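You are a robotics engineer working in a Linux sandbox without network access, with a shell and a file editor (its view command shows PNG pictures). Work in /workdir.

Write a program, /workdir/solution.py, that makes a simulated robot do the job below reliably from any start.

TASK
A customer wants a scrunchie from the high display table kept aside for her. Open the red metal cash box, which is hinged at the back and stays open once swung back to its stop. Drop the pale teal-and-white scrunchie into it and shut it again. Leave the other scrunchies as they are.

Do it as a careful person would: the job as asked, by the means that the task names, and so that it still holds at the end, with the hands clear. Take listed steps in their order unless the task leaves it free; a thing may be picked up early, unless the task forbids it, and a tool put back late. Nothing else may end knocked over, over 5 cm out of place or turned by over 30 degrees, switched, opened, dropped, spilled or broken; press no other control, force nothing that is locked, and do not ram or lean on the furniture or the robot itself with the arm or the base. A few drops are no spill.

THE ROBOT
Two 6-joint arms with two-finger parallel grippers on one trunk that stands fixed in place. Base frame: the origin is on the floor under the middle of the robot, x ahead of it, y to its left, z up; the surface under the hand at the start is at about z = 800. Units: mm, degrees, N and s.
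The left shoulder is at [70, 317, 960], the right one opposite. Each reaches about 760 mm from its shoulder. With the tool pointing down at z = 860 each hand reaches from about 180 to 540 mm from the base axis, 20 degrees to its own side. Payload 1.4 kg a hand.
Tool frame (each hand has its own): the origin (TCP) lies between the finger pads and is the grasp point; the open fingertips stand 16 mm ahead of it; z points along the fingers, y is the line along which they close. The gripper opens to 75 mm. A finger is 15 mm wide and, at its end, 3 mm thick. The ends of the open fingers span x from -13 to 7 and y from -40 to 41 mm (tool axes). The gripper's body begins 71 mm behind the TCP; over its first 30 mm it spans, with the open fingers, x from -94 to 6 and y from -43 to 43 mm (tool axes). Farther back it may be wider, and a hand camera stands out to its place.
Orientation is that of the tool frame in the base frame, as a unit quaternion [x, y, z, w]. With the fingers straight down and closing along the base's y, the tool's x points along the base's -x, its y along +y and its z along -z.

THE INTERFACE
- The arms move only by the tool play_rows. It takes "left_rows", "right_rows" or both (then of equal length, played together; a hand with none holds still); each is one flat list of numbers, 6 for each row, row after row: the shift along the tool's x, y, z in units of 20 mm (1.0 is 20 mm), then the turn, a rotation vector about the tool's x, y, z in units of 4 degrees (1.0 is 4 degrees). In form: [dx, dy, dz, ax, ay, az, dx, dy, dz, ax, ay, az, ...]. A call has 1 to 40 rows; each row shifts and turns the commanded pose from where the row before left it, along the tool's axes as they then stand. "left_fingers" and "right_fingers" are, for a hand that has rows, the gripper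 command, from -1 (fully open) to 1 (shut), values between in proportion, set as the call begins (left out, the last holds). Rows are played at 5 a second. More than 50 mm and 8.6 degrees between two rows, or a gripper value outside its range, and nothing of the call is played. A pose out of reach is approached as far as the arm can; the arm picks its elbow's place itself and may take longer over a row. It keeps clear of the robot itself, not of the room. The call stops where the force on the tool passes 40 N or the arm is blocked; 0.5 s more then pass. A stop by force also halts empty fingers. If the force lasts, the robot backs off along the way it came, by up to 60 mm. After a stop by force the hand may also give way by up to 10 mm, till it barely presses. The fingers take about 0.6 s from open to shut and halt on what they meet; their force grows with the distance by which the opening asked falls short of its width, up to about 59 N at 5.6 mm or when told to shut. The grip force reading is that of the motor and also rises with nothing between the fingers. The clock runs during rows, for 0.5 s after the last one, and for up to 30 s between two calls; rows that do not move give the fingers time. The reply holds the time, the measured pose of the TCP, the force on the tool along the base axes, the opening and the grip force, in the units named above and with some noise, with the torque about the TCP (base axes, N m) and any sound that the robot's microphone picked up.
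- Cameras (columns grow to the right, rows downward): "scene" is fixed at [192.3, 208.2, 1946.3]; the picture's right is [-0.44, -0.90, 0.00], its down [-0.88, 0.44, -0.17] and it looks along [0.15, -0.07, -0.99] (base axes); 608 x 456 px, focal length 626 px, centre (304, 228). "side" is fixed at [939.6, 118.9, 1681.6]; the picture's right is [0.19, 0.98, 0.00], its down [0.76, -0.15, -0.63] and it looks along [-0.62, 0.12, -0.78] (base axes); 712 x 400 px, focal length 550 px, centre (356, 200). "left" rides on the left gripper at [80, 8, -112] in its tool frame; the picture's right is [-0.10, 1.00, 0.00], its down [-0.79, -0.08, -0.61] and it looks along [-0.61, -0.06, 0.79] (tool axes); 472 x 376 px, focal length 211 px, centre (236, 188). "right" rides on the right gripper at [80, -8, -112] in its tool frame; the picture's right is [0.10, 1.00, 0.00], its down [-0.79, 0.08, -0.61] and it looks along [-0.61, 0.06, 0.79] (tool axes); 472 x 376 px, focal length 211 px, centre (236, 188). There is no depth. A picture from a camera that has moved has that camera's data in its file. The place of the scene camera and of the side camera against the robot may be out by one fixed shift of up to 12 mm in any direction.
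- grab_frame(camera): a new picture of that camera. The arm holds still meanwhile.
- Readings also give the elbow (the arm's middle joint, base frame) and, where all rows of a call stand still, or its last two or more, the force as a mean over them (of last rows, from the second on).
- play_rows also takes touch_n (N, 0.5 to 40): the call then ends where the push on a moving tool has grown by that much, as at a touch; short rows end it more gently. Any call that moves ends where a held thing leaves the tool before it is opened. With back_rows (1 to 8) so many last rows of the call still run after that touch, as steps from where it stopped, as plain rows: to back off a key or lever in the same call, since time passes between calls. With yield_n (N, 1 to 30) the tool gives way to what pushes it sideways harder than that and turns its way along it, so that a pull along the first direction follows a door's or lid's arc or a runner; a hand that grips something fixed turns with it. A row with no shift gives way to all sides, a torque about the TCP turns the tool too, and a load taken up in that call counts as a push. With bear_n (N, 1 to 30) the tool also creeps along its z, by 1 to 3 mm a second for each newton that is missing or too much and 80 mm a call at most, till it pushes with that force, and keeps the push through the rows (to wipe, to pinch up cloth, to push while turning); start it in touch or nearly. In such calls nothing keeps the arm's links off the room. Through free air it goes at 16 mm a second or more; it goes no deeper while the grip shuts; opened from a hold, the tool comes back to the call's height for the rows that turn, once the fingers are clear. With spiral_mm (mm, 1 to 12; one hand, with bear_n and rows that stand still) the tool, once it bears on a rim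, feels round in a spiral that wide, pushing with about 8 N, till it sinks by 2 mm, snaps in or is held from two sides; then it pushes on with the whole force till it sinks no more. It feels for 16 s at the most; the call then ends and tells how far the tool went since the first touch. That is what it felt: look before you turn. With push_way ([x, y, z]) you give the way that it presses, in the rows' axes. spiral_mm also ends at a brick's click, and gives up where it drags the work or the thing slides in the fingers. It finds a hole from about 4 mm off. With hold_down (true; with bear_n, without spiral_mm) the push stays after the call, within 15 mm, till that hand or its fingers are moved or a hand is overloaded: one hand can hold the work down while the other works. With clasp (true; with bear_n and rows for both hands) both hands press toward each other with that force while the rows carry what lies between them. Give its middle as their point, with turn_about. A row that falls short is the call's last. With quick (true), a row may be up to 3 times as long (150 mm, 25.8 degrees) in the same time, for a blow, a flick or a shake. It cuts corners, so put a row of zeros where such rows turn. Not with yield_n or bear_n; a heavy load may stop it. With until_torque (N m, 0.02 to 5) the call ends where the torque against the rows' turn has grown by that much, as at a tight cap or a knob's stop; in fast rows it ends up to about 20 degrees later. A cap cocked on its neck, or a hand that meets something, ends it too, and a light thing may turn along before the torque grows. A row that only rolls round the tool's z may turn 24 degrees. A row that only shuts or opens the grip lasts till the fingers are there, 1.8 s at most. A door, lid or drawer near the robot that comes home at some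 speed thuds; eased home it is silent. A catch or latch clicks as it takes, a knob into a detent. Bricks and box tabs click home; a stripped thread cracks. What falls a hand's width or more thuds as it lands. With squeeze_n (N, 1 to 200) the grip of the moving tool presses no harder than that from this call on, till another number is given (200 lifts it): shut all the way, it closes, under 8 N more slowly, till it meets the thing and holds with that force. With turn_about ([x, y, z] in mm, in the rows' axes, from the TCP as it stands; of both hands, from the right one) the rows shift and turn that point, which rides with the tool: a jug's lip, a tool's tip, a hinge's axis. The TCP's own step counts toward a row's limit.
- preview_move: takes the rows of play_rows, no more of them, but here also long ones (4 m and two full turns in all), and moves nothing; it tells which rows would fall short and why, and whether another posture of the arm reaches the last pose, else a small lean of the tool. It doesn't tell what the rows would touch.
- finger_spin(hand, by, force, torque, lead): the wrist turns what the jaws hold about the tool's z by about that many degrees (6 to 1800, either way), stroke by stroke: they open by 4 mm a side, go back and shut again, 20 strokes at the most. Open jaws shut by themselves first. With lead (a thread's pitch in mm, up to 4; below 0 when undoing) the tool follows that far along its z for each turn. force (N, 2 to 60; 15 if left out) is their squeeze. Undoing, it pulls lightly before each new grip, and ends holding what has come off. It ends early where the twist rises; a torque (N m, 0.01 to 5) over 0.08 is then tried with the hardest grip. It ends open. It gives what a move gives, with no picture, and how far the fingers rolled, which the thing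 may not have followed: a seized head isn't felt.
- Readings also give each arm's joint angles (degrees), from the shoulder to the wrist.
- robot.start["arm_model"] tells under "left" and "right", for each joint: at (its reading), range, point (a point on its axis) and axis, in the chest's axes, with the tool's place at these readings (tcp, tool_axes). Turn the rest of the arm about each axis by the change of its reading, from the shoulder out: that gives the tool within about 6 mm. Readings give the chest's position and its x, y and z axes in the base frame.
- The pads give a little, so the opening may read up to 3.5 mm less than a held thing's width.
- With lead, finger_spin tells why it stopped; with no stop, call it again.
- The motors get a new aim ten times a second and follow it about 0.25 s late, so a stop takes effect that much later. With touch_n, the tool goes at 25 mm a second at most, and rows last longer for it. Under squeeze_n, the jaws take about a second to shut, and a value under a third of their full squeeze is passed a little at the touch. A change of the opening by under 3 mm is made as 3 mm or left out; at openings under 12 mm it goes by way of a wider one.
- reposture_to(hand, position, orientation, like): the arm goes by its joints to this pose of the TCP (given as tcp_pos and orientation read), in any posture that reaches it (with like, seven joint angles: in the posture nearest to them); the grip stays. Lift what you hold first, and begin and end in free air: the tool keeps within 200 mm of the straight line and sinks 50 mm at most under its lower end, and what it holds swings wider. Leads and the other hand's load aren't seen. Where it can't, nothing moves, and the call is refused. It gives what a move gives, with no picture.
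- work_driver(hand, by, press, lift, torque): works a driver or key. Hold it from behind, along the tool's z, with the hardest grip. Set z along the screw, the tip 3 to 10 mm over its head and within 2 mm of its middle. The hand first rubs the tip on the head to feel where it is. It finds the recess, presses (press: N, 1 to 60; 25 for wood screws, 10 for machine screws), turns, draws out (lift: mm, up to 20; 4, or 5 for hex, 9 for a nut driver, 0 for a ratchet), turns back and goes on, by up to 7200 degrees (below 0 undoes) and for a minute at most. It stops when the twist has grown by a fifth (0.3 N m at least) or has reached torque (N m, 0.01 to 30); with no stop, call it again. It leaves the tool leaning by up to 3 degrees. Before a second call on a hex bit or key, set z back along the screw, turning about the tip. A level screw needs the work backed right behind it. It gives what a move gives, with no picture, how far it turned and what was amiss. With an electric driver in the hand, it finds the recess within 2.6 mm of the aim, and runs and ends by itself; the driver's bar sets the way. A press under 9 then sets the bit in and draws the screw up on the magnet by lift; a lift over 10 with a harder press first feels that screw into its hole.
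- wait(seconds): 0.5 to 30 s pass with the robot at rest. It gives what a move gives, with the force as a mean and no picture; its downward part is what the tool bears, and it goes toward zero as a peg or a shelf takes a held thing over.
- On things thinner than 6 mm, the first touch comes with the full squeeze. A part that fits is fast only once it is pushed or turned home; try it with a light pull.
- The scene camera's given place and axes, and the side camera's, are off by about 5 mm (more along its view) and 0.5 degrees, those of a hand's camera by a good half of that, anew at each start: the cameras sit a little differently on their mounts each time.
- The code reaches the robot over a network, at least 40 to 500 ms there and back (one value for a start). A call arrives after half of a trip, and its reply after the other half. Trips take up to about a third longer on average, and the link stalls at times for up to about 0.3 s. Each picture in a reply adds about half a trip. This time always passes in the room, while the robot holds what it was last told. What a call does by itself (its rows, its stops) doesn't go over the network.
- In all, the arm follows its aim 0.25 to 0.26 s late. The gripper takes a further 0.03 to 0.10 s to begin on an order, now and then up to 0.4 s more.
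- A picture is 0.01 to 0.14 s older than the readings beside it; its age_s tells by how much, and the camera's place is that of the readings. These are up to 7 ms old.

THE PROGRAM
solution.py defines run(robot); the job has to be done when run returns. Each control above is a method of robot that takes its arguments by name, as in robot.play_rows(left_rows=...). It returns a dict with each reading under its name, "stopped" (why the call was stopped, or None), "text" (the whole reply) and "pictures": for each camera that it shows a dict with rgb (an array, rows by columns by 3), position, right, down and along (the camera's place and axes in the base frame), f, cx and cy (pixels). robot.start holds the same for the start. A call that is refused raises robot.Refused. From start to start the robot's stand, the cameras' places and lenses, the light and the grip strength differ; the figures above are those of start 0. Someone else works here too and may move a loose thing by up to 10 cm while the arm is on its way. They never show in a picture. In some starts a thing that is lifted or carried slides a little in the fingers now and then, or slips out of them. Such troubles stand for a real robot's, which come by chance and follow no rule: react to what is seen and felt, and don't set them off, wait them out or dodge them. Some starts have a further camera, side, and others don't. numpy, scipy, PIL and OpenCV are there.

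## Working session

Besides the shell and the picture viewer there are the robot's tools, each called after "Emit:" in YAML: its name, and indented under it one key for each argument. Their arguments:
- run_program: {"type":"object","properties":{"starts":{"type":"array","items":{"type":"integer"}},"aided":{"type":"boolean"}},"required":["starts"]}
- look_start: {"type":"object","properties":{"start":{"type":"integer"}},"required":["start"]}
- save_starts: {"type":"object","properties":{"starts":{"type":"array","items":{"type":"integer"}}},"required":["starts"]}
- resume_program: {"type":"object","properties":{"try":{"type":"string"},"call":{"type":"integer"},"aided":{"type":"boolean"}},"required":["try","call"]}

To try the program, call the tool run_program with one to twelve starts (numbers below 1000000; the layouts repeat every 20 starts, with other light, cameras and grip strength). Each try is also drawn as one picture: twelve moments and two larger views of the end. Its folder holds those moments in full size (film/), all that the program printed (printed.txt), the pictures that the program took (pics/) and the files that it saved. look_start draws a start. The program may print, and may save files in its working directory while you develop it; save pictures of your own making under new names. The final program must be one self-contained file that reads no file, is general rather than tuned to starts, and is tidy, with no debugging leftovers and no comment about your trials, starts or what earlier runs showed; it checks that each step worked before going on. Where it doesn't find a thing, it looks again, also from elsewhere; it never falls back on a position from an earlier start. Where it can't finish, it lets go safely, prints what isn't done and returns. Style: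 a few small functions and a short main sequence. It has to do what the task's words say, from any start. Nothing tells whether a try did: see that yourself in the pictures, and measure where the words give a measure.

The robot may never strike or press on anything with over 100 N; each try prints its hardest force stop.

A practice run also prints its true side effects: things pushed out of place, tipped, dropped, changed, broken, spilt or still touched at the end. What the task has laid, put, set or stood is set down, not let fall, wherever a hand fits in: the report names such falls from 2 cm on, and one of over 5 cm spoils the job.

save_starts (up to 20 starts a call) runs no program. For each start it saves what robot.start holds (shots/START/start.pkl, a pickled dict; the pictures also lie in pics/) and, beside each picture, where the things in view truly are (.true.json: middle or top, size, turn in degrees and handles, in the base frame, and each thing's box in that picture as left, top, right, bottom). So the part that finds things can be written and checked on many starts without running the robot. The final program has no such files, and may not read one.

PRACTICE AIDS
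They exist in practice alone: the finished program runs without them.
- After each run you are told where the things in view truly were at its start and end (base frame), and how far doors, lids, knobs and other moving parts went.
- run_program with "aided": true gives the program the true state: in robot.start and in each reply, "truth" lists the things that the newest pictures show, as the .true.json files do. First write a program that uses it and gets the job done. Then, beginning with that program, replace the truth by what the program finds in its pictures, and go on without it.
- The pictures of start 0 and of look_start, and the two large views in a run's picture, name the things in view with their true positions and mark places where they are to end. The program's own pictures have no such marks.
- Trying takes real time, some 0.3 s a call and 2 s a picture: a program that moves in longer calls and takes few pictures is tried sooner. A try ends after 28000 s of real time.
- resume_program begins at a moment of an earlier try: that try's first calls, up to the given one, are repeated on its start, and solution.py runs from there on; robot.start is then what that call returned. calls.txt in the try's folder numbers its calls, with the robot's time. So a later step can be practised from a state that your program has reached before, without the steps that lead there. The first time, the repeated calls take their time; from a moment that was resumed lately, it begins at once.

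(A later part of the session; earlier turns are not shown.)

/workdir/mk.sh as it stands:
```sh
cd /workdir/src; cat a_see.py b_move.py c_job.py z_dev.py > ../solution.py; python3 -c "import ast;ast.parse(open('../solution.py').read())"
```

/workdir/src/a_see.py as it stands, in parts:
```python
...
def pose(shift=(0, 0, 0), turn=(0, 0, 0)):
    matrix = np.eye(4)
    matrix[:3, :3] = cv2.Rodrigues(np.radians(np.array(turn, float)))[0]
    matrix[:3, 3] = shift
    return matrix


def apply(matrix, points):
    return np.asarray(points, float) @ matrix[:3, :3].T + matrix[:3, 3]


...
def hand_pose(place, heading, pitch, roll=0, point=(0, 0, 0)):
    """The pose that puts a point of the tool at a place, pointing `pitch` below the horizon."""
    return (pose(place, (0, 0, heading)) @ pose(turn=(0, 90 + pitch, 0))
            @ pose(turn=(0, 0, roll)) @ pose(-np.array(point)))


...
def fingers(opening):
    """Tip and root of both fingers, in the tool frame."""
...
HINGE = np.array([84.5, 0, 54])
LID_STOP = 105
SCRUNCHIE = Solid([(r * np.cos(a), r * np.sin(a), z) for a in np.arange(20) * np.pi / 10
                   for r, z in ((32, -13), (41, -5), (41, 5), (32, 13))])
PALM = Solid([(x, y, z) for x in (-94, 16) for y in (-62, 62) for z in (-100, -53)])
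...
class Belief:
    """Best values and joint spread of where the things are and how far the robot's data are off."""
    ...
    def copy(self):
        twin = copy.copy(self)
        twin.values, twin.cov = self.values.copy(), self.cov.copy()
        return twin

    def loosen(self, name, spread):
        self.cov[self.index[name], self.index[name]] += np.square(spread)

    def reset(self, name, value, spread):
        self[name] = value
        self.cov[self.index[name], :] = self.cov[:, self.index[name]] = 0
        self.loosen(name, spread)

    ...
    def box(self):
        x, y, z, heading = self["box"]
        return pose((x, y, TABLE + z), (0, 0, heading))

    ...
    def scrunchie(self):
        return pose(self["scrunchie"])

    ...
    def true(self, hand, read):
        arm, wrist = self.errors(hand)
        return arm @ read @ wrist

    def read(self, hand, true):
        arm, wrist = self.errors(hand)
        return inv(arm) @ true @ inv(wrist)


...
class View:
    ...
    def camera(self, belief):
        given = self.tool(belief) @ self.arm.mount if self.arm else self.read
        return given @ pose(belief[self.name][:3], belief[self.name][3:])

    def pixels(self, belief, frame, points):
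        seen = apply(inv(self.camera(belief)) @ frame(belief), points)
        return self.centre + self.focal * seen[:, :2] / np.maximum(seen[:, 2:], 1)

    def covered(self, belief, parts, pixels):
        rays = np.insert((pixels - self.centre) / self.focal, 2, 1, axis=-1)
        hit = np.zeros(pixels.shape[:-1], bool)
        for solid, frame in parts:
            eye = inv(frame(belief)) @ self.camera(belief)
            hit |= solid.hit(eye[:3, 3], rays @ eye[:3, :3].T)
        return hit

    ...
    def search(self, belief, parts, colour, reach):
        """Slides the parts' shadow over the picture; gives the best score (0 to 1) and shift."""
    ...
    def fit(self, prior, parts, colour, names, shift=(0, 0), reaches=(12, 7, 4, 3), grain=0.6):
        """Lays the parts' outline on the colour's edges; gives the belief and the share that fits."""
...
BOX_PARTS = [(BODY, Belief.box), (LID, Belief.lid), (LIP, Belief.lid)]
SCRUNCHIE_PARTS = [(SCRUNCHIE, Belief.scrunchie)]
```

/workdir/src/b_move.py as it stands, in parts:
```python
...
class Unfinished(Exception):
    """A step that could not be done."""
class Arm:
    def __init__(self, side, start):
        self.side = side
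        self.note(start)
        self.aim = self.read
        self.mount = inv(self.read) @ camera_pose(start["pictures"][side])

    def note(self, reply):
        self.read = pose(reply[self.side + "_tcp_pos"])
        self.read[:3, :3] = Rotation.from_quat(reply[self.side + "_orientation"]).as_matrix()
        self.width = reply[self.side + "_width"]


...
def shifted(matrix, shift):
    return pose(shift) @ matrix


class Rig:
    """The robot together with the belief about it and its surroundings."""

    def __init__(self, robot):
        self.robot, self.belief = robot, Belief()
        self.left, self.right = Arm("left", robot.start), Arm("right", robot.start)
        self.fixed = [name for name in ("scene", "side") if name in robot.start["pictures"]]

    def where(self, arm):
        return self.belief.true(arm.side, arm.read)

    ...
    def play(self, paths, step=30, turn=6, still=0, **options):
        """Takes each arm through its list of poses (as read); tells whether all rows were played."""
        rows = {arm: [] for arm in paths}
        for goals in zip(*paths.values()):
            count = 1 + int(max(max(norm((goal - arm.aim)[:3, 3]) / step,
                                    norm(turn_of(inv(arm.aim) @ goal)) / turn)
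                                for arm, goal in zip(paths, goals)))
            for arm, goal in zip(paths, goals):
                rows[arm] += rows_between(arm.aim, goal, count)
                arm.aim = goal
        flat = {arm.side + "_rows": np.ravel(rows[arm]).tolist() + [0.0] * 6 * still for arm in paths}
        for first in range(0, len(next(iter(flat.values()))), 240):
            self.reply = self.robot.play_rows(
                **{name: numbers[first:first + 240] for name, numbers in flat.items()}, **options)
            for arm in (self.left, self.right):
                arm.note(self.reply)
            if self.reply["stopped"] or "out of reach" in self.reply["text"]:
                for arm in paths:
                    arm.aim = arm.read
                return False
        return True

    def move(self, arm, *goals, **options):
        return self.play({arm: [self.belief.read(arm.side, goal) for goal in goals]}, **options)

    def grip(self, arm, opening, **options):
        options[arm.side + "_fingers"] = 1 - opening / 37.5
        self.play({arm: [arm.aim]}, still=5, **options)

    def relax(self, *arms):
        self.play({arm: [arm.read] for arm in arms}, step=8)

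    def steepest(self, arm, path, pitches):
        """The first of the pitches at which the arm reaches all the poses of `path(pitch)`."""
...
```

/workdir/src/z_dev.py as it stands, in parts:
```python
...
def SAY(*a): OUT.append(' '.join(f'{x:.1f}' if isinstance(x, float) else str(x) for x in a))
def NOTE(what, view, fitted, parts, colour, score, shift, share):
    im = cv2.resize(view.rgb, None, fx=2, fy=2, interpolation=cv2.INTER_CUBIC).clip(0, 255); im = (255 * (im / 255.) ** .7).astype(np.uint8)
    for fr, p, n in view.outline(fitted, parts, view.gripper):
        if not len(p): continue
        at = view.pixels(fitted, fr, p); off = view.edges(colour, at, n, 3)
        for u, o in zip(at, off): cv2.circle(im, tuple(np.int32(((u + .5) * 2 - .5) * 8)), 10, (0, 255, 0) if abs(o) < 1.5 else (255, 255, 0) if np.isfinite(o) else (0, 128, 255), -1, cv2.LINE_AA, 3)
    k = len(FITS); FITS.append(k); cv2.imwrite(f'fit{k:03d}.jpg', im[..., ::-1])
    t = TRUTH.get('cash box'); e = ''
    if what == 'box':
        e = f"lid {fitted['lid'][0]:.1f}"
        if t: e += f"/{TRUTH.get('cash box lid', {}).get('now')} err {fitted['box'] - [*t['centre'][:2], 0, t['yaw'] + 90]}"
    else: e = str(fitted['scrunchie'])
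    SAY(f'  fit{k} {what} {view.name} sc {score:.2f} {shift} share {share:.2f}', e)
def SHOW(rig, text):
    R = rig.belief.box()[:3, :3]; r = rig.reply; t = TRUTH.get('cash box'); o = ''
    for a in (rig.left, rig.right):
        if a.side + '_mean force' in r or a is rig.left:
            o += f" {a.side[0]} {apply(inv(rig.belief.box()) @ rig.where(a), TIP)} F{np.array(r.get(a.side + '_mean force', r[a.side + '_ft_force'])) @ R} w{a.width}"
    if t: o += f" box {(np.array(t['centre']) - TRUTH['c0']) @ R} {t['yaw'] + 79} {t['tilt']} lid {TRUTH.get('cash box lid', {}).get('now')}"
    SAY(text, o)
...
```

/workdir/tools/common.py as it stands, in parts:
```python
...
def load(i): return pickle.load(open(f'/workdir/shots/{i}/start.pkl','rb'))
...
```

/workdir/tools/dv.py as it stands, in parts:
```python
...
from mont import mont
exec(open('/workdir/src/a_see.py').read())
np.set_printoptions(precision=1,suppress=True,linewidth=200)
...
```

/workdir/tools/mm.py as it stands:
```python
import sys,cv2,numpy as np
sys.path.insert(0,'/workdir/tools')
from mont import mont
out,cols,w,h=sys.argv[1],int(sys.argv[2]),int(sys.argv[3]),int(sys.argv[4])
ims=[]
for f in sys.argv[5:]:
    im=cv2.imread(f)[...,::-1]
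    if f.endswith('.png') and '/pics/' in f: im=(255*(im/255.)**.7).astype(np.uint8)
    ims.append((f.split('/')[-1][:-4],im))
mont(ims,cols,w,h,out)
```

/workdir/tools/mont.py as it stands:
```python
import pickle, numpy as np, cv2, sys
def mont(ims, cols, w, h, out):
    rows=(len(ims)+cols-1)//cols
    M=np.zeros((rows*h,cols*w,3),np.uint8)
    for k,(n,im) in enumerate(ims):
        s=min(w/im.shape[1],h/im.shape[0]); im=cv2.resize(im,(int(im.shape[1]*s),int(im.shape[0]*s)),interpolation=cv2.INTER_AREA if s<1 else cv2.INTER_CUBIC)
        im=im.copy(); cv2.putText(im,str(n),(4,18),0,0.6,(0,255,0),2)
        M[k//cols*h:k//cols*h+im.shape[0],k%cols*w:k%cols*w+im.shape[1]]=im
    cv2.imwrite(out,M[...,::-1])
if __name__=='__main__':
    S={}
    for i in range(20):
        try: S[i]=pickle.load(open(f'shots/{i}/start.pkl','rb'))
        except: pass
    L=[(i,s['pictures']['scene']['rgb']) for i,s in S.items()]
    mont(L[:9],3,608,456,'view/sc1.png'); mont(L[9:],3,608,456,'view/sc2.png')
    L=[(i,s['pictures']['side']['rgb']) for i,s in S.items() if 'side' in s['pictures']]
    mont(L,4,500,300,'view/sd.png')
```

```bash
cd /workdir; cp src/c_job.py src/c_job_v2.py; python3 - <<'E'
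s=open('src/a_see.py').read()
s=s.replace("((32, -13), (41, -5), (41, 5), (32, 13))","((34, -14), (44, -5), (44, 5), (34, 14))")
s=s.replace('''    def covered(self, belief, parts, pixels):''','''    def shade(self, belief, frame, points, colour):
        """How much of a colour shows at these points, from 0 to 1."""
        at = self.pixels(belief, frame, points).astype(np.float32)
        return colour(cv2.remap(self.rgb, at[None], None, cv2.INTER_LINEAR)).mean()

    def covered(self, belief, parts, pixels):''')
open('src/a_see.py','w').write(s)
s=open('src/b_move.py').read()
s=s.replace('''        self.width = reply[self.side + "_width"]
''','''        self.width, self.force = reply[self.side + "_width"], np.array(reply[self.side + "_ft_force"])
''').replace('''        self.aim = self.read
        self.mount''','''        self.aim = self.home = self.read
        self.mount''')
s=s.replace('''            for arm in (self.left, self.right):
                arm.note(self.reply)
''','''            for arm in (self.left, self.right):
                arm.note(self.reply)
            self.clicked |= "click" in self.reply["text"]
''').replace("self.robot, self.belief = robot, Belief()","self.robot, self.belief, self.clicked = robot, Belief(), False")
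s=s.replace('''        options[arm.side + "_fingers"] = 1 - opening / 37.5
''','''        options[arm.side + "_fingers"] = jaws(opening)
''').replace('''class Rig:''','''def jaws(opening):
    return 1 - opening / 37.5


class Rig:''')
open('src/b_move.py','w').write(s)
E
cat > src/c_job.py <<'E'


# ---------------------------------------------------------------- finding things

def match_box(view, guesses, reach):
    """Fits the box to a view, starting from the guess whose shadow suits it best."""
    score, shift, guess = max(((*view.search(guess, BOX_PARTS, redness, reach), guess)
                               for guess in guesses), key=lambda found: found[0])
    fitted, share = view.fit(guess, BOX_PARTS, redness, ["box", "lid"], shift)
    NOTE("box", view, fitted, BOX_PARTS, redness, score, shift, share)
    return fitted if score > 0.3 and share > 0.35 else None


def box_guesses(belief, loose, lids=(None,), turns=(0,)):
    for turn in turns:
        for lid in lids:
            guess = belief.copy()
            guess["box"] += (0, 0, 0, turn)
            guess.loosen("box", loose)
            if lid is not None:
                guess.reset("lid", lid, 1)
            yield guess


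def survey_box(rig):
    """Searches the fixed cameras' views for the box, open or shut; tells whether it was found."""
    found = None
    for view in map(rig.view, rig.fixed):
        if found:
            found = match_box(view, [found], 40) or found
        else:
            guesses = box_guesses(rig.belief, (200, 200, 0, 20), (0, LID_STOP), range(-40, 41, 10))
            found = match_box(view, guesses, 300)
    rig.belief = found or rig.belief
    return bool(found)


def sight_box(rig, arm, loose=(15, 15, 0, 3), lids=(None,)):
    """Checks the box's place with a hand's camera; tells whether it was near where it was believed."""
    view = rig.view(arm.side)
    found = match_box(view, box_guesses(rig.belief, loose, lids), 40)
    rig.belief = found or rig.belief
    return bool(found)


def find_box(rig):
    """Brings the left hand over the box and finds out how it stands; tells whether it is open."""
    for side in (0, 0, 80, -40):
        rig.move(rig.left, in_box(rig.belief, (-80, side, 190), 0, 72), still=1, left_fingers=-1)
        if sight_box(rig, rig.left, (3, 3, 0, 1), (0, LID_STOP)):
            return rig.belief["lid"][0] > 50
        rig.move(rig.left, ASIDE)
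        survey_box(rig)
    raise Unfinished("the cash box was not found")


def match_scrunchie(view, belief, reach):
    score, shift = view.search(belief, SCRUNCHIE_PARTS, tealness, reach)
    size = view.focal / norm(belief["scrunchie"] - view.camera(belief)[:3, 3])
    fitted, share = view.fit(belief, SCRUNCHIE_PARTS, paleness, ["scrunchie"], shift,
                             [3 + 6 * size, 3 + 4 * size, 2 + 4 * size], max(1, 2 * size))
    NOTE("scrunchie", view, fitted, SCRUNCHIE_PARTS, paleness, score, shift, share)
    return fitted if score > 0.12 and share > 0.35 else None


def survey_scrunchie(rig):
    """Searches the fixed cameras' views for the teal scrunchie; tells whether it was found."""
    found = None
    for view in map(rig.view, rig.fixed):
        guess = rig.belief.copy()
        guess.reset("scrunchie", guess["scrunchie"], (300, 300, 150))
        found = match_scrunchie(view, found or guess, 60 if found else 400) or found
    rig.belief = found or rig.belief
    return bool(found)


def sight_scrunchie(rig, loose, reach):
    view, guess = rig.view("left"), rig.belief.copy()
    guess.loosen("scrunchie", loose)
    found = match_scrunchie(view, guess, reach)
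    rig.belief = found or rig.belief
    return bool(found)


# ---------------------------------------------------------------- opening

PIVOT = (-2, 0, 16)
TIP = (3, 0, 16)
ASIDE = hand_pose((210, 470, 1050), 10, 75)


def in_box(belief, place, heading, pitch, roll=0, point=TIP):
    return belief.box() @ hand_pose(place, heading, pitch, roll, point)


def at_lip(belief, angle, pitch=50, out=0):
    """The hand's pose with the fingertips beside the lid's lip, or `out` mm short of it."""
    return belief.lid(angle) @ hand_pose((-85 - out, 0, 54), 0, pitch - angle, point=PIVOT)


def line_up(rig, goal, sight, far, near, tolerance):
    """Runs the left hand up to `goal(near)` till it arrives true, for its joints stick and sag.

    Gives the shift that makes a command come true, or None if the target is lost from sight.
    """
    lead = np.zeros(3)
    for _ in range(7):
        rig.move(rig.left, shifted(goal(far), lead), shifted(goal(near), lead), step=7, still=2)
        if not sight():
            return None
        error = (goal(near) - rig.where(rig.left))[:3, 3]
        SAY('servo', error @ rig.belief.box()[:3, :3], lead)
        if np.all(abs(error @ rig.belief.box()[:3, :3]) < tolerance):
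            break
        lead += 0.65 * error
    return (rig.belief.true("left", rig.left.aim) - rig.where(rig.left))[:3, 3]


def pinch_lip(rig):
    """Takes the lip by its ends, which fit narrowly between the open fingers."""
    def goal(out):
        return at_lip(rig.belief, 0, out=out)

    def sight():
        return sight_box(rig, rig.left, (4, 4, 0, 1), (0,))

    for _ in range(4):
        rig.move(rig.left, goal(45), still=1, left_fingers=-1)
        lead = line_up(rig, goal, sight, 28, 9, (5, 1.1, 2.5)) if sight() else None
        if lead is None:
            break
        rig.move(rig.left, shifted(goal(-6), lead), step=4, still=1)
        SAY('pushed', apply(inv(rig.belief.box()) @ rig.where(rig.left), PIVOT))
        rig.grip(rig.left, 0, squeeze_n=200)
        SAY('pinch', rig.left.width, apply(inv(rig.belief.box()) @ rig.where(rig.left), PIVOT))
        if holds_lip(rig):
            return True
        rig.grip(rig.left, 75)
    return False


def holds_lip(rig):
    return 65 < rig.left.width < 72.5


def stem_path(belief):
    """The right hand's way to the foot of the box's front."""
    return [in_box(belief, (x, y, z), heading, pitch) for x, y, z, heading, pitch in (
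        (-235, -220, 175, 25, 58), (-150, -125, 115, 24, 45), (-112, -104, 65, 26, 32),
        (-94, -90, 24, 28, 28))]


def free_catch(rig):
    """Lifts the lip against the right hand, which stems the box's foot: the catch outweighs the box."""
    left, right, axes = rig.left, rig.right, rig.belief.box()[:3, :3]
    rig.move(right, *stem_path(rig.belief)[2:], step=12)
    rig.move(right, in_box(rig.belief, (-78, -82, 8), 28, 28), step=4, still=2)
    SHOW(rig, 'stem')
    start = left.read
    for k in range(14):
        before = left.read
        drift = (before - start)[:3, 3] @ axes
        rig.play({left: [shifted(left.aim, axes @ (-3.5, -0.4 * drift[1], 5))],
                  right: [shifted(right.aim, axes @ (3 - 0.3 * drift[0], -1 - 0.3 * drift[1], -3))]},
                 step=4, still=1)
        SHOW(rig, f'pull {k} {left.read[2, 3] - before[2, 3]:.1f}')
        if not holds_lip(rig) or (left.read - before)[2, 3] > 8 or (left.read - start)[2, 3] > 28:
            break
    rise = 45 - (left.read - start)[2, 3]
    rig.play({left: [shifted(left.read, (0, 0, rise))], right: [right.read]}, step=8)
    rig.move(right, *stem_path(rig.belief)[:0:-1], step=15)
    return holds_lip(rig)


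def follow_lid(rig):
    """Updates the box and its lid from the hand on the lip; tells whether the lid alone is lifted."""
    belief = rig.belief
    lip = apply(rig.where(rig.left), PIVOT)
    angle = np.degrees(np.arcsin(np.clip((lip[2] - apply(belief.box(), HINGE)[2]) / 169.5, -1, 1)))
    belief["box"] += np.append((lip - apply(belief.lid(angle), (-87, 0, 54)))[:2], (0, 0))
    belief.reset("lid", angle, 2)
    foot = rig.view("left").shade(belief, Belief.box, [(-78, y, 14) for y in range(-60, 61, 10)], redness)
    SAY('foot', foot)
    return foot > 0.5 and sight_box(rig, rig.left, (8, 8, 0, 4))


def slide_box(rig, spot):
    """Slides the box by its lip back to its spot, where the lid swings clear of its neighbours."""
    for _ in range(4):
        off = inv(rig.belief.box()) @ spot
        rear = apply(off, HINGE) - HINGE
        SHOW(rig, f'slide {off[:2, 3]} {rear[:2]}')
        if abs(off[0, 3]) < 12 and abs(off[1, 3]) < 6 and abs(rear[1]) < 5:
            break
        goal = spot @ inv(rig.belief.box()) @ rig.belief.true("left", rig.left.aim)
        rig.move(rig.left, goal, step=5, turn=2, still=1)
        follow_lid(rig)


def swing_open(rig):
    top = rig.steepest(rig.left, lambda pitch: [at_lip(rig.belief, LID_STOP, pitch)], (70, 64, 59, 55, 50))
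    angles = np.linspace(rig.belief["lid"][0] + 4, LID_STOP, 20)
    pitches = np.interp(angles, (10, 45, 80, LID_STOP), (50, 76, 72, top))
    rig.move(rig.left, *[at_lip(rig.belief, a, p) for a, p in zip(angles, pitches)],
             step=9, still=2, squeeze_n=30)
    SHOW(rig, f'swing {top}')


def let_go(rig):
    rig.relax(rig.left)
    rig.grip(rig.left, 75)
    rig.move(rig.left, rig.where(rig.left) @ pose((0, 0, -45)), step=12)


def open_box(rig):
    right = rig.right
    if find_box(rig):
        return True
    spot = rig.belief.box() @ pose((-4, 4, 0))
    rig.move(right, hand_pose((230, -290, 1000), 10, 80), *stem_path(rig.belief)[:2], still=1, right_fingers=-1)
    sight_box(rig, right, (0, 0, 0, 0))
    rig.grip(right, 0)
    freed = pinch_lip(rig) and free_catch(rig)
    rig.move(right, stem_path(rig.belief)[0], hand_pose((230, -290, 1000), 10, 80))
    if freed and follow_lid(rig):
        slide_box(rig, spot)
        swing_open(rig)
    elif freed:
        rig.move(rig.left, at_lip(rig.belief, 0), step=5)
    let_go(rig)
    return find_box(rig)


# ---------------------------------------------------------------- the scrunchie

def at_scrunchie(belief, centre, pitch, out=0):
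    """The hand's pose astride the ring's right wall, or `out` mm short of it."""
    frame = pose(centre, (0, 0, belief["box"][3]))
    slope = np.radians(min(90, pitch + 10))
    place = (-out * np.cos(slope), -29, -6 + out * np.sin(slope))
    return frame @ hand_pose(place, 0, pitch, point=(2, 0, 15))


def holds_scrunchie(rig):
    return 4 < rig.left.width < 40


def pick_scrunchie(rig):
    left = rig.left

    def goal(out):
        return at_scrunchie(rig.belief, rig.belief["scrunchie"], pitch, out)

    pitch = rig.steepest(left, lambda pitch: [at_scrunchie(rig.belief, rig.belief["scrunchie"], pitch, out)
                                              for out in (70, 0)], (78, 72, 66, 61, 56, 52, 48))
    SAY('pitch', pitch)
    rig.move(left, shifted(goal(0) @ pose((0, 0, -110)), (0, 0, 10)), still=1, left_fingers=jaws(54))
    if not sight_scrunchie(rig, (60, 60, 30), 150):
        return None
    rig.move(left, goal(60), still=1)
    if not sight_scrunchie(rig, (5, 5, 0), 40):
        return None
    lead = line_up(rig, goal, lambda: sight_scrunchie(rig, (3, 3, 0), 30), 55, 30, (3, 3, 5))
    if lead is None:
        return None
    rig.move(left, shifted(goal(0), lead), step=6, still=2)
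    SAY('down', apply(inv(rig.belief.scrunchie()) @ rig.where(left), TIP) @ rig.belief.box()[:3, :3], left.force); rig.view('left')
    rig.grip(left, 0, squeeze_n=20)
    SAY('grip', left.width); rig.view('left')
    rig.move(left, shifted(goal(60), lead), step=10)
    SAY('lift', left.width); rig.view('left')
    return pitch if holds_scrunchie(rig) else None


def lay_scrunchie(rig, pitch):
    left, spot = rig.left, apply(rig.belief.box(), (0, 10, 19))
    if rig.move(left, in_box(rig.belief, (20, 130, 235), 0, pitch), at_scrunchie(rig.belief, spot, pitch, 120), step=20, still=1):
        sight_box(rig, left, (5, 5, 0, 1))
        spot = apply(rig.belief.box(), (0, 10, 19))
        rig.move(left, at_scrunchie(rig.belief, spot, pitch, 30), step=15, still=1)
        lead = (rig.belief.true("left", left.aim) - rig.where(left))[:3, 3]
        rig.move(left, shifted(at_scrunchie(rig.belief, spot, pitch), lead), step=6, still=2)
        SHOW(rig, 'laid')
        rig.grip(left, 54)
        rig.move(left, at_scrunchie(rig.belief, spot, pitch, 60), step=10)
        rig.belief.reset("scrunchie", spot, (20, 20, 5))
        rig.move(left, at_scrunchie(rig.belief, spot, pitch, 120), still=1)


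def scrunchie_in_box(rig):
    if not sight_scrunchie(rig, (20, 20, 0), 80):
        return False
    place = apply(inv(rig.belief.box()), rig.belief["scrunchie"])
    SAY('in box', place)
    return bool(np.all(abs(place) < (50, 90, 40)))


def stow_scrunchie(rig):
    rig.move(rig.left, ASIDE)
    survey_scrunchie(rig)
    pitch = pick_scrunchie(rig)
    if pitch is None:
        return False
    lay_scrunchie(rig, pitch)
    return scrunchie_in_box(rig)


# ---------------------------------------------------------------- shutting

CAGE = 62


def at_edge(belief, angle, pitch, depth, upper, gap=0):
    """The pose with the lid's front edge between the fingers, `depth` mm up the upper or lower pad."""
    edge, pad = ((-80, 55, 78), CAGE / 2 - gap) if upper else ((-83, 55, 53), -CAGE / 2)
    return belief.lid(angle) @ hand_pose(edge, 0, pitch - angle, 90, (3, pad, 16 - depth))


def lower_lid(rig):
    """Tips the lid forward with the upper finger and lets it down on the lower one."""
    left = rig.left
    top = rig.steepest(left, lambda pitch: [at_edge(rig.belief, LID_STOP, pitch, depth, True, 10)
                                            for depth in (-25, 25)], (70, 64, 59, 55, 50, 45))
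    SAY('top', top)
    rig.move(left, in_box(rig.belief, (20, 55, 260), 0, top, 45),
             at_edge(rig.belief, LID_STOP, top, -25, True, 10), still=1, left_fingers=jaws(CAGE))
    sight_box(rig, left, (5, 5, 0, 1), (LID_STOP,))
    rig.move(left, at_edge(rig.belief, LID_STOP, top, 25, True, 10), step=8, still=1)
    SHOW(rig, 'caged'); rig.view('left')
    rig.move(left, *[at_edge(rig.belief, a, np.interp(a, (80, LID_STOP), (66, top)), 25, True)
                     for a in range(LID_STOP, 74, -5)], step=6)
    SHOW(rig, 'tipped'); rig.view('left')
    rig.move(left, *[at_edge(rig.belief, a, np.interp(a, (10, 60), (44, 66)), np.interp(a, (10, 60), (17, 30)), False)
                     for a in range(60, 9, -5)], step=9, still=1)
    SHOW(rig, 'low'); rig.view('left')
    rig.move(left, at_edge(rig.belief, 0, 44, 15, False), step=5, still=1)
    SHOW(rig, 'down'); rig.view('left')
    rig.move(left, at_edge(rig.belief, 0, 44, -20, False), step=4, still=1)
    SHOW(rig, 'out'); rig.view('left')
    rig.move(left, in_box(rig.belief, (-90, 40, 140), 0, 60, 70))


def press_lid(rig):
    left = rig.left
    rig.move(left, in_box(rig.belief, (-58, 0, 120), 0, 85), left_fingers=1)
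    rig.move(left, in_box(rig.belief, (-58, 0, 84), 0, 85), step=8, still=1)
    for k in range(12):
        if rig.clicked or left.force[2] > 30:
            break
        rig.play({left: [shifted(left.aim, (0, 0, -6))]}, step=4)
        SHOW(rig, f'press {k}')
    rig.move(left, in_box(rig.belief, (-58, 0, 130), 0, 85), step=15)


def shut_box(rig):
    rig.clicked = False
    if rig.belief["lid"][0] > 50:
        lower_lid(rig)
    if find_box(rig):
        return False
    if not rig.clicked:
        press_lid(rig)
    return not find_box(rig) and rig.clicked


def run(robot):
    rig = Rig(robot)
    rig.belief["box"], rig.belief["scrunchie"] = (400, 150, 0, 0), (400, 300, 930)
    survey_box(rig)
    survey_scrunchie(rig)
    rig.view("right")
    rig.move(rig.left, ASIDE)
    SAY('open', open_box(rig))
    if rig.belief["lid"][0] < 50: return
    SAY('stow', stow_scrunchie(rig))
    SAY('shut', shut_box(rig))
    SHOW(rig, 'end')
E
python3 - <<'E'
s=open('/workdir/src/z_dev.py').read()
s=s.replace("    else: e = str(fitted['scrunchie'])","    else: e = str(fitted['scrunchie']) + (f\" err {fitted['scrunchie'] - TRUTH['c0'] * [1, 1, 0] - [40, 230.5, 971]}\" if 'c0' in TRUTH else '')")
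s=s.replace("if a.side + '_mean force' in r or a is rig.left:","if a is rig.left or text[:4] in ('stem', 'pull'):")
s=s.replace("x[:200]","x[:110]")
open('/workdir/src/z_dev.py','w').write(s)
E
sh mk.sh
```

```text
(no output)
```

Emit:
run_program:
  starts: [2]
  aided: true

```text
start 2: the program ran to its end; ended at 99 s after 56 calls; force stops 1, the hardest at 40 N; side effects: float box lid was changed; picture: runs/021_start2/film.png
truly, at the start (base frame, mm): scrunchie middle [461.0, 438.0, 971.0], turned -10.0 degrees; cash box middle [422.0, 208.0, 826.0], turned -79.0 degrees; zip pouch middle [467.0, -201.0, 857.0], turned 100.0 degrees; shoe riser middle [479.0, -443.0, 828.0], turned 100.0 degrees; sneaker middle [480.0, -448.0, 904.0], turned 94.0 degrees; scrunchie middle [423.0, 467.0, 943.0], turned -110.0 degrees; scrunchie middle [454.0, 566.0, 943.0], turned -160.0 degrees; quilted handbag middle [449.0, -10.0, 880.0], turned 100.0 degrees; woven shoulder bag middle [401.0, -24.0, 1072.0], turned 100.0 degrees; pedestal tray middle [486.0, 498.0, 873.0], turned 100.0 degrees; scrunchie middle [491.0, 528.0, 971.0], turned -60.0 degrees; sneaker middle [620.0, -436.0, 848.0], turned 92.0 degrees; sweater on a hanger middle [121.0, 907.0, 941.0], turned 86.0 degrees; visor middle [654.0, -157.0, 836.0], turned 96.0 degrees; sweater on a hanger middle [75.0, 910.0, 941.0], turned 86.0 degrees; scrunchie middle [523.0, 434.0, 943.0], turned 100.0 degrees
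truly, at the end (base frame, mm): scrunchie middle [461.0, 438.0, 971.0], turned -10.0 degrees; cash box middle [411.0, 209.0, 827.0], turned -77.0 degrees; woven shoulder bag middle [401.0, -24.0, 1072.0], turned 100.0 degrees; cash box lid middle [538.0, 238.0, 934.0], turned to 105.0 degrees (shut 0.0, open 105.0); quilted handbag middle [449.0, -10.0, 880.0], turned 100.0 degrees; zip pouch middle [467.0, -201.0, 857.0], turned 100.0 degrees; scrunchie middle [423.0, 467.0, 943.0], turned -110.0 degrees; scrunchie middle [523.0, 434.0, 943.0], turned 100.0 degrees; sneaker middle [480.0, -448.0, 904.0], turned 94.0 degrees; shoe riser middle [479.0, -443.0, 828.0], turned 100.0 degrees; trucker cap middle [450.0, 12.0, 1292.0], turned 110.0 degrees; pedestal tray middle [486.0, 498.0, 873.0], turned 100.0 degrees; scrunchie middle [491.0, 528.0, 971.0], turned -60.0 degrees; scrunchie middle [454.0, 566.0, 943.0], turned -160.0 degrees; scrunchie middle [550.0, 530.0, 943.0], turned 150.0 degrees; sunglasses middle [598.0, 454.0, 826.0], turned 82.0 degrees
truly, parts that move: cash box lid turns from 0 (shut) to 105 (open) degrees: -0 at the start, -0 to 105 on the way, 105 at the end
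```

```bash
cd /workdir; cat runs/021_start2/out.txt; cat runs/021_start2/printed.txt
```

```text
  fit0 box scene sc 0.80 [-32  -4] share 0.87 lid 0.1/None err [ 13.2 -10.1  -0.7  -1. ]
  fit1 box side sc 0.87 [8 0] share 0.99 lid -0.2/None err [ 9.1 -2.5 -0.8 -0.5]
  fit2 scrunchie scene sc 0.43 [-100  -20] share 1.00 [465.4 435.1 988. ] err [ 3.4 -3.4 17. ]
  fit3 scrunchie side sc 0.35 [ 0 12] share 0.97 [473.  434.1 973.5] err [11.  -4.4  2.5]
  fit4 box left sc 0.52 [  0 -20] share 0.70 lid 0.2/-0.0 err [ 1.5 -4.7 -1.4 -0.1]
  ! 9 stops so far: 1, the hardest at 40 N
  ! 9 stopped in row 17 (right hand): the force on the tool passed its limit at 40 N (the readings are from after th
  fit5 box right sc 0.55 [ 8 -4] share 0.54 lid 0.6/-0.0 err [ 2.7 -2.9 -1.6 -0. ]
  ! 11 stops so far: 1, the hardest at 40 N
  ! 12 stops so far: 1, the hardest at 40 N
  fit6 box left sc 0.60 [ 4 -8] share 0.85 lid -0.2/-0.0 err [ 1.5 -0.4 -1.9 -0.4]
  ! 14 stops so far: 1, the hardest at 40 N
  fit7 box left sc 0.62 [ 0 -4] share 0.76 lid -0.2/-0.0 err [ 3.2 -0.5 -1.5 -0.5]
servo [ 9.7 -2.9  2.6] [0. 0. 0.]
  ! 16 stops so far: 1, the hardest at 40 N
  fit8 box left sc 0.63 [ 0 -4] share 0.68 lid -0.4/-0.0 err [ 3.4 -0.5 -1.4 -0.7]
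servo [ 1.5 -0.8  0.3] [ 6.5 -0.7  1.7]
  ! 18 stops so far: 1, the hardest at 40 N
pushed [-88.3   0.7  51.1]
  ! 19 stops so far: 1, the hardest at 40 N
pinch 69.7 [-88.4  -0.6  51.1]
  ! 20 stops so far: 1, the hardest at 40 N
  ! 21 stops so far: 1, the hardest at 40 N
stem  l [-92.3  -0.5  48.2] F[-7.3  0.3  2.2] w69.7 r [-84.7 -82.    6.5] F[-4.  -2.8  2.4] w0.0 box [0. 0. 1.] 0.0 0 lid -0.0
  ! 22 stops so far: 1, the hardest at 40 N
pull 0 0.4  l [-92.5  -0.6  48.6] F[-1.5 -1.2 -2.2] w69.7 r [-84.  -79.5   4.6] F[-4.3 -2.   3.3] w0.0 box [0. 0. 1.] 0.0 0 lid 0.0
  ! 23 stops so far: 1, the hardest at 40 N
pull 1 1.1  l [-92.7  -1.2  49.7] F[ 4.4 -3.  -8.9] w69.7 r [-83.8 -74.3   4.5] F[-6.1 -1.7  2.5] w0.0 box [0. 0. 1.] 0.0 0 lid 0.1
  ! 24 stops so far: 1, the hardest at 40 N
pull 2 2.6  l [-93.7  -0.2  52.3] F[  7.1  -2.5 -12.2] w69.7 r [-84.  -69.5   4.6] F[-8.9 -4.6  6.6] w0.0 box [-1.6  2.3  2. ] 0.0 1 lid 0.1
  ! 25 stops so far: 1, the hardest at 40 N
pull 3 2.8  l [-95.3   3.9  55.1] F[  8.6   0.2 -15.2] w69.7 r [-84.7 -64.1   5.7] F[-10.3  -4.1   7.8] w0.0 box [-3.5  8.8  3. ] 1.0 2 lid 0.1
  ! 26 stops so far: 1, the hardest at 40 N
pull 4 2.6  l [-96.7   7.6  57.8] F[  9.3   1.9 -15.9] w69.7 r [-83.9 -59.5   6.5] F[-12.2  -4.6   8.2] w0.0 box [-4.4 15.   4. ] 3.0 3 lid 0.1
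  ! 27 stops so far: 1, the hardest at 40 N
pull 5 4.2  l [-96.3  10.2  62.1] F[ 11.9   1.9 -18. ] w69.7 r [-82.5 -55.5   8.6] F[-15.   -4.6   9.7] w0.0 box [-4.5 20.1  7. ] 4.0 4 lid 0.2
  ! 28 stops so far: 1, the hardest at 40 N
pull 6 18.7  l [-94.    8.5  81.2] F[ 5.4  5.5 -6.7] w69.7 r [-79.8 -60.5   3.5] F[-14.1  -3.9  10.3] w0.0 box [-6.5 20.5  8. ] 5.0 5 lid 5.8
  ! 29 stops so far: 1, the hardest at 40 N
  ! 30 stops so far: 1, the hardest at 40 N
  ! 31 stops so far: 1, the hardest at 40 N
foot 1.0
  fit9 box left sc 0.60 [12 -4] share 0.68 lid 12.7/12.7 err [ 5.  -1.1 -1.4 -0.7]
slide [  0.1 -20.3] [ -0.2 -28.3]  l [-89.5   0.4  87.7] F[ 2.4 -0.3 -3.2] w69.7 box [-8.1 22.2  1. ] 6.0 0 lid 12.7
  ! 34 stops so far: 1, the hardest at 40 N
foot 1.0
  fit10 box left sc 0.69 [-4  0] share 0.71 lid 13.1/12.8 err [ 5.4 -1.9 -1.4 -0.6]
slide [ -0.2 -17.1] [ -0.4 -23.8]  l [-90.3   0.2  88.5] F[-1.6  5.8 -2.7] w69.7 box [-8.  19.8  1. ] 5.0 0 lid 12.8
  ! 37 stops so far: 1, the hardest at 40 N
foot 1.0
  fit11 box left sc 0.65 [-8  4] share 0.71 lid 13.0/12.4 err [ 5.  -3.7 -1.4 -0.8]
slide [-0.9 -7.7] [-0.9 -9.7]  l [-90.8  -0.5  87.3] F[-0.9  8.2 -3.9] w69.7 box [-6.7 11.7  2. ] 2.0 1 lid 12.4
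  ! 40 stops so far: 1, the hardest at 40 N
foot 1.0
  fit12 box left sc 0.71 [-4  0] share 0.70 lid 13.2/12.6 err [ 5.1 -5.3 -1.4 -0.6]
slide [0.8 0.6] [ 0.8 -0.2]  l [-90.4   1.8  87.6] F[-0.2  6.8 -2.4] w69.7 box [-8.2  4.7  1. ] 1.0 0 lid 12.6
  ! 43 left hand would fall short: row 1 (row 1: joint 4 at its end (1 is at the shoulder); short by 14.0 mm and 1.0 
  ! 45 stops so far: 1, the hardest at 40 N
  ! 46 stops so far: 1, the hardest at 40 N
swing 64  l [117.2   5.9 219.7] F[-4.4  3.5 -2.1] w69.4 box [-10.6   3.2   1. ] 2.0 0 lid 101.8
  ! 47 stops so far: 1, the hardest at 40 N
  ! 48 stops so far: 1, the hardest at 40 N
  ! 49 left hand out of reach, approached as far as the arm can: row 4 (row 4: joint 4 at its end (1 is at the should
  ! 49 stops so far: 1, the hardest at 40 N
  ! 50 stops so far: 1, the hardest at 40 N
  fit13 box left sc 0.71 [ 0 -8] share 0.32 lid -1.7/105.0 err [ 6.  -3.1 -1.6 -0.7]
  ! 52 stops so far: 1, the hardest at 40 N
  fit14 box scene sc 0.86 [0 0] share 0.80 lid 105.8/105.0 err [ 7.3 -4.3 -1.4 -0.3]
  fit15 box side sc 0.84 [0 0] share 0.72 lid 105.9/105.0 err [ 6.3 -4.2 -1.4 -0.2]
  ! 55 stops so far: 1, the hardest at 40 N
  fit16 box left sc 0.70 [ 0 -8] share 0.36 lid -1.9/105.0 err [ 5.9 -4.5 -1.5 -0.2]
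open False
```

```bash
cd /workdir; R=runs/021_start2; python3 - <<'E'
import pickle
L=pickle.load(open('runs/021_start2/log.pkl','rb'))
print(L[9]['text'])
E
ls $R/film; python3 tools/mm.py view/a.png 3 620 500 $R/fit005.jpg $R/fit013.jpg $R/fit014.jpg $R/film/*01* $R/film/*02* $R/fit004.jpg
```

```text
time: 15.2
left_tcp_pos: [345.8, 188.8, 1005.2]
left_orientation: [-0.088, 0.984, 0.012, 0.153]
left_ft_force: [0.4, 0.0, 0.8]
left_moment: [0.01, 0.01, 0.0]
left_width: 75.1
left_finger_force: 0.1
left_joint angles: [22.0, 1.9, 0.0, 96.3, 66.7, 99.2, 31.1]
left_elbow: [87.2, 288.9, 1224.1]
right_tcp_pos: [254.1, -19.9, 969.3]
right_orientation: [-0.285, 0.903, 0.098, 0.305]
right_ft_force: [0.9, -0.1, 0.2]
right_moment: [0.0, 0.01, -0.02]
right_width: 75.1
right_finger_force: 0.0
right_joint angles: [59.9, -7.2, 0.0, 118.5, 33.9, 104.6, 20.2]
right_elbow: [54.2, -311.2, 1222.0]
right joints allow a turn about the tool's z of: [100.0, -140.0]
chest position: [-0.2, 0.0, 960.0]
chest axes: [[1.0, 0.0, 0.0], [0.0, 1.0, 0.0], [0.0, 0.0, 1.0]]
stops so far: 1, the hardest at 40 N
stopped in row 17 (right hand): the force on the tool passed its limit at 40 N (the readings are from after the stop); the commanded pose is now the measured one
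00_0s.png
01_3s.png
02_10s.png
03_21s.png
04_34s.png
05_46s.png
06_52s.png
07_66s.png
08_81s.png
09_93s.png
10_94s.png
11_99s.png
```

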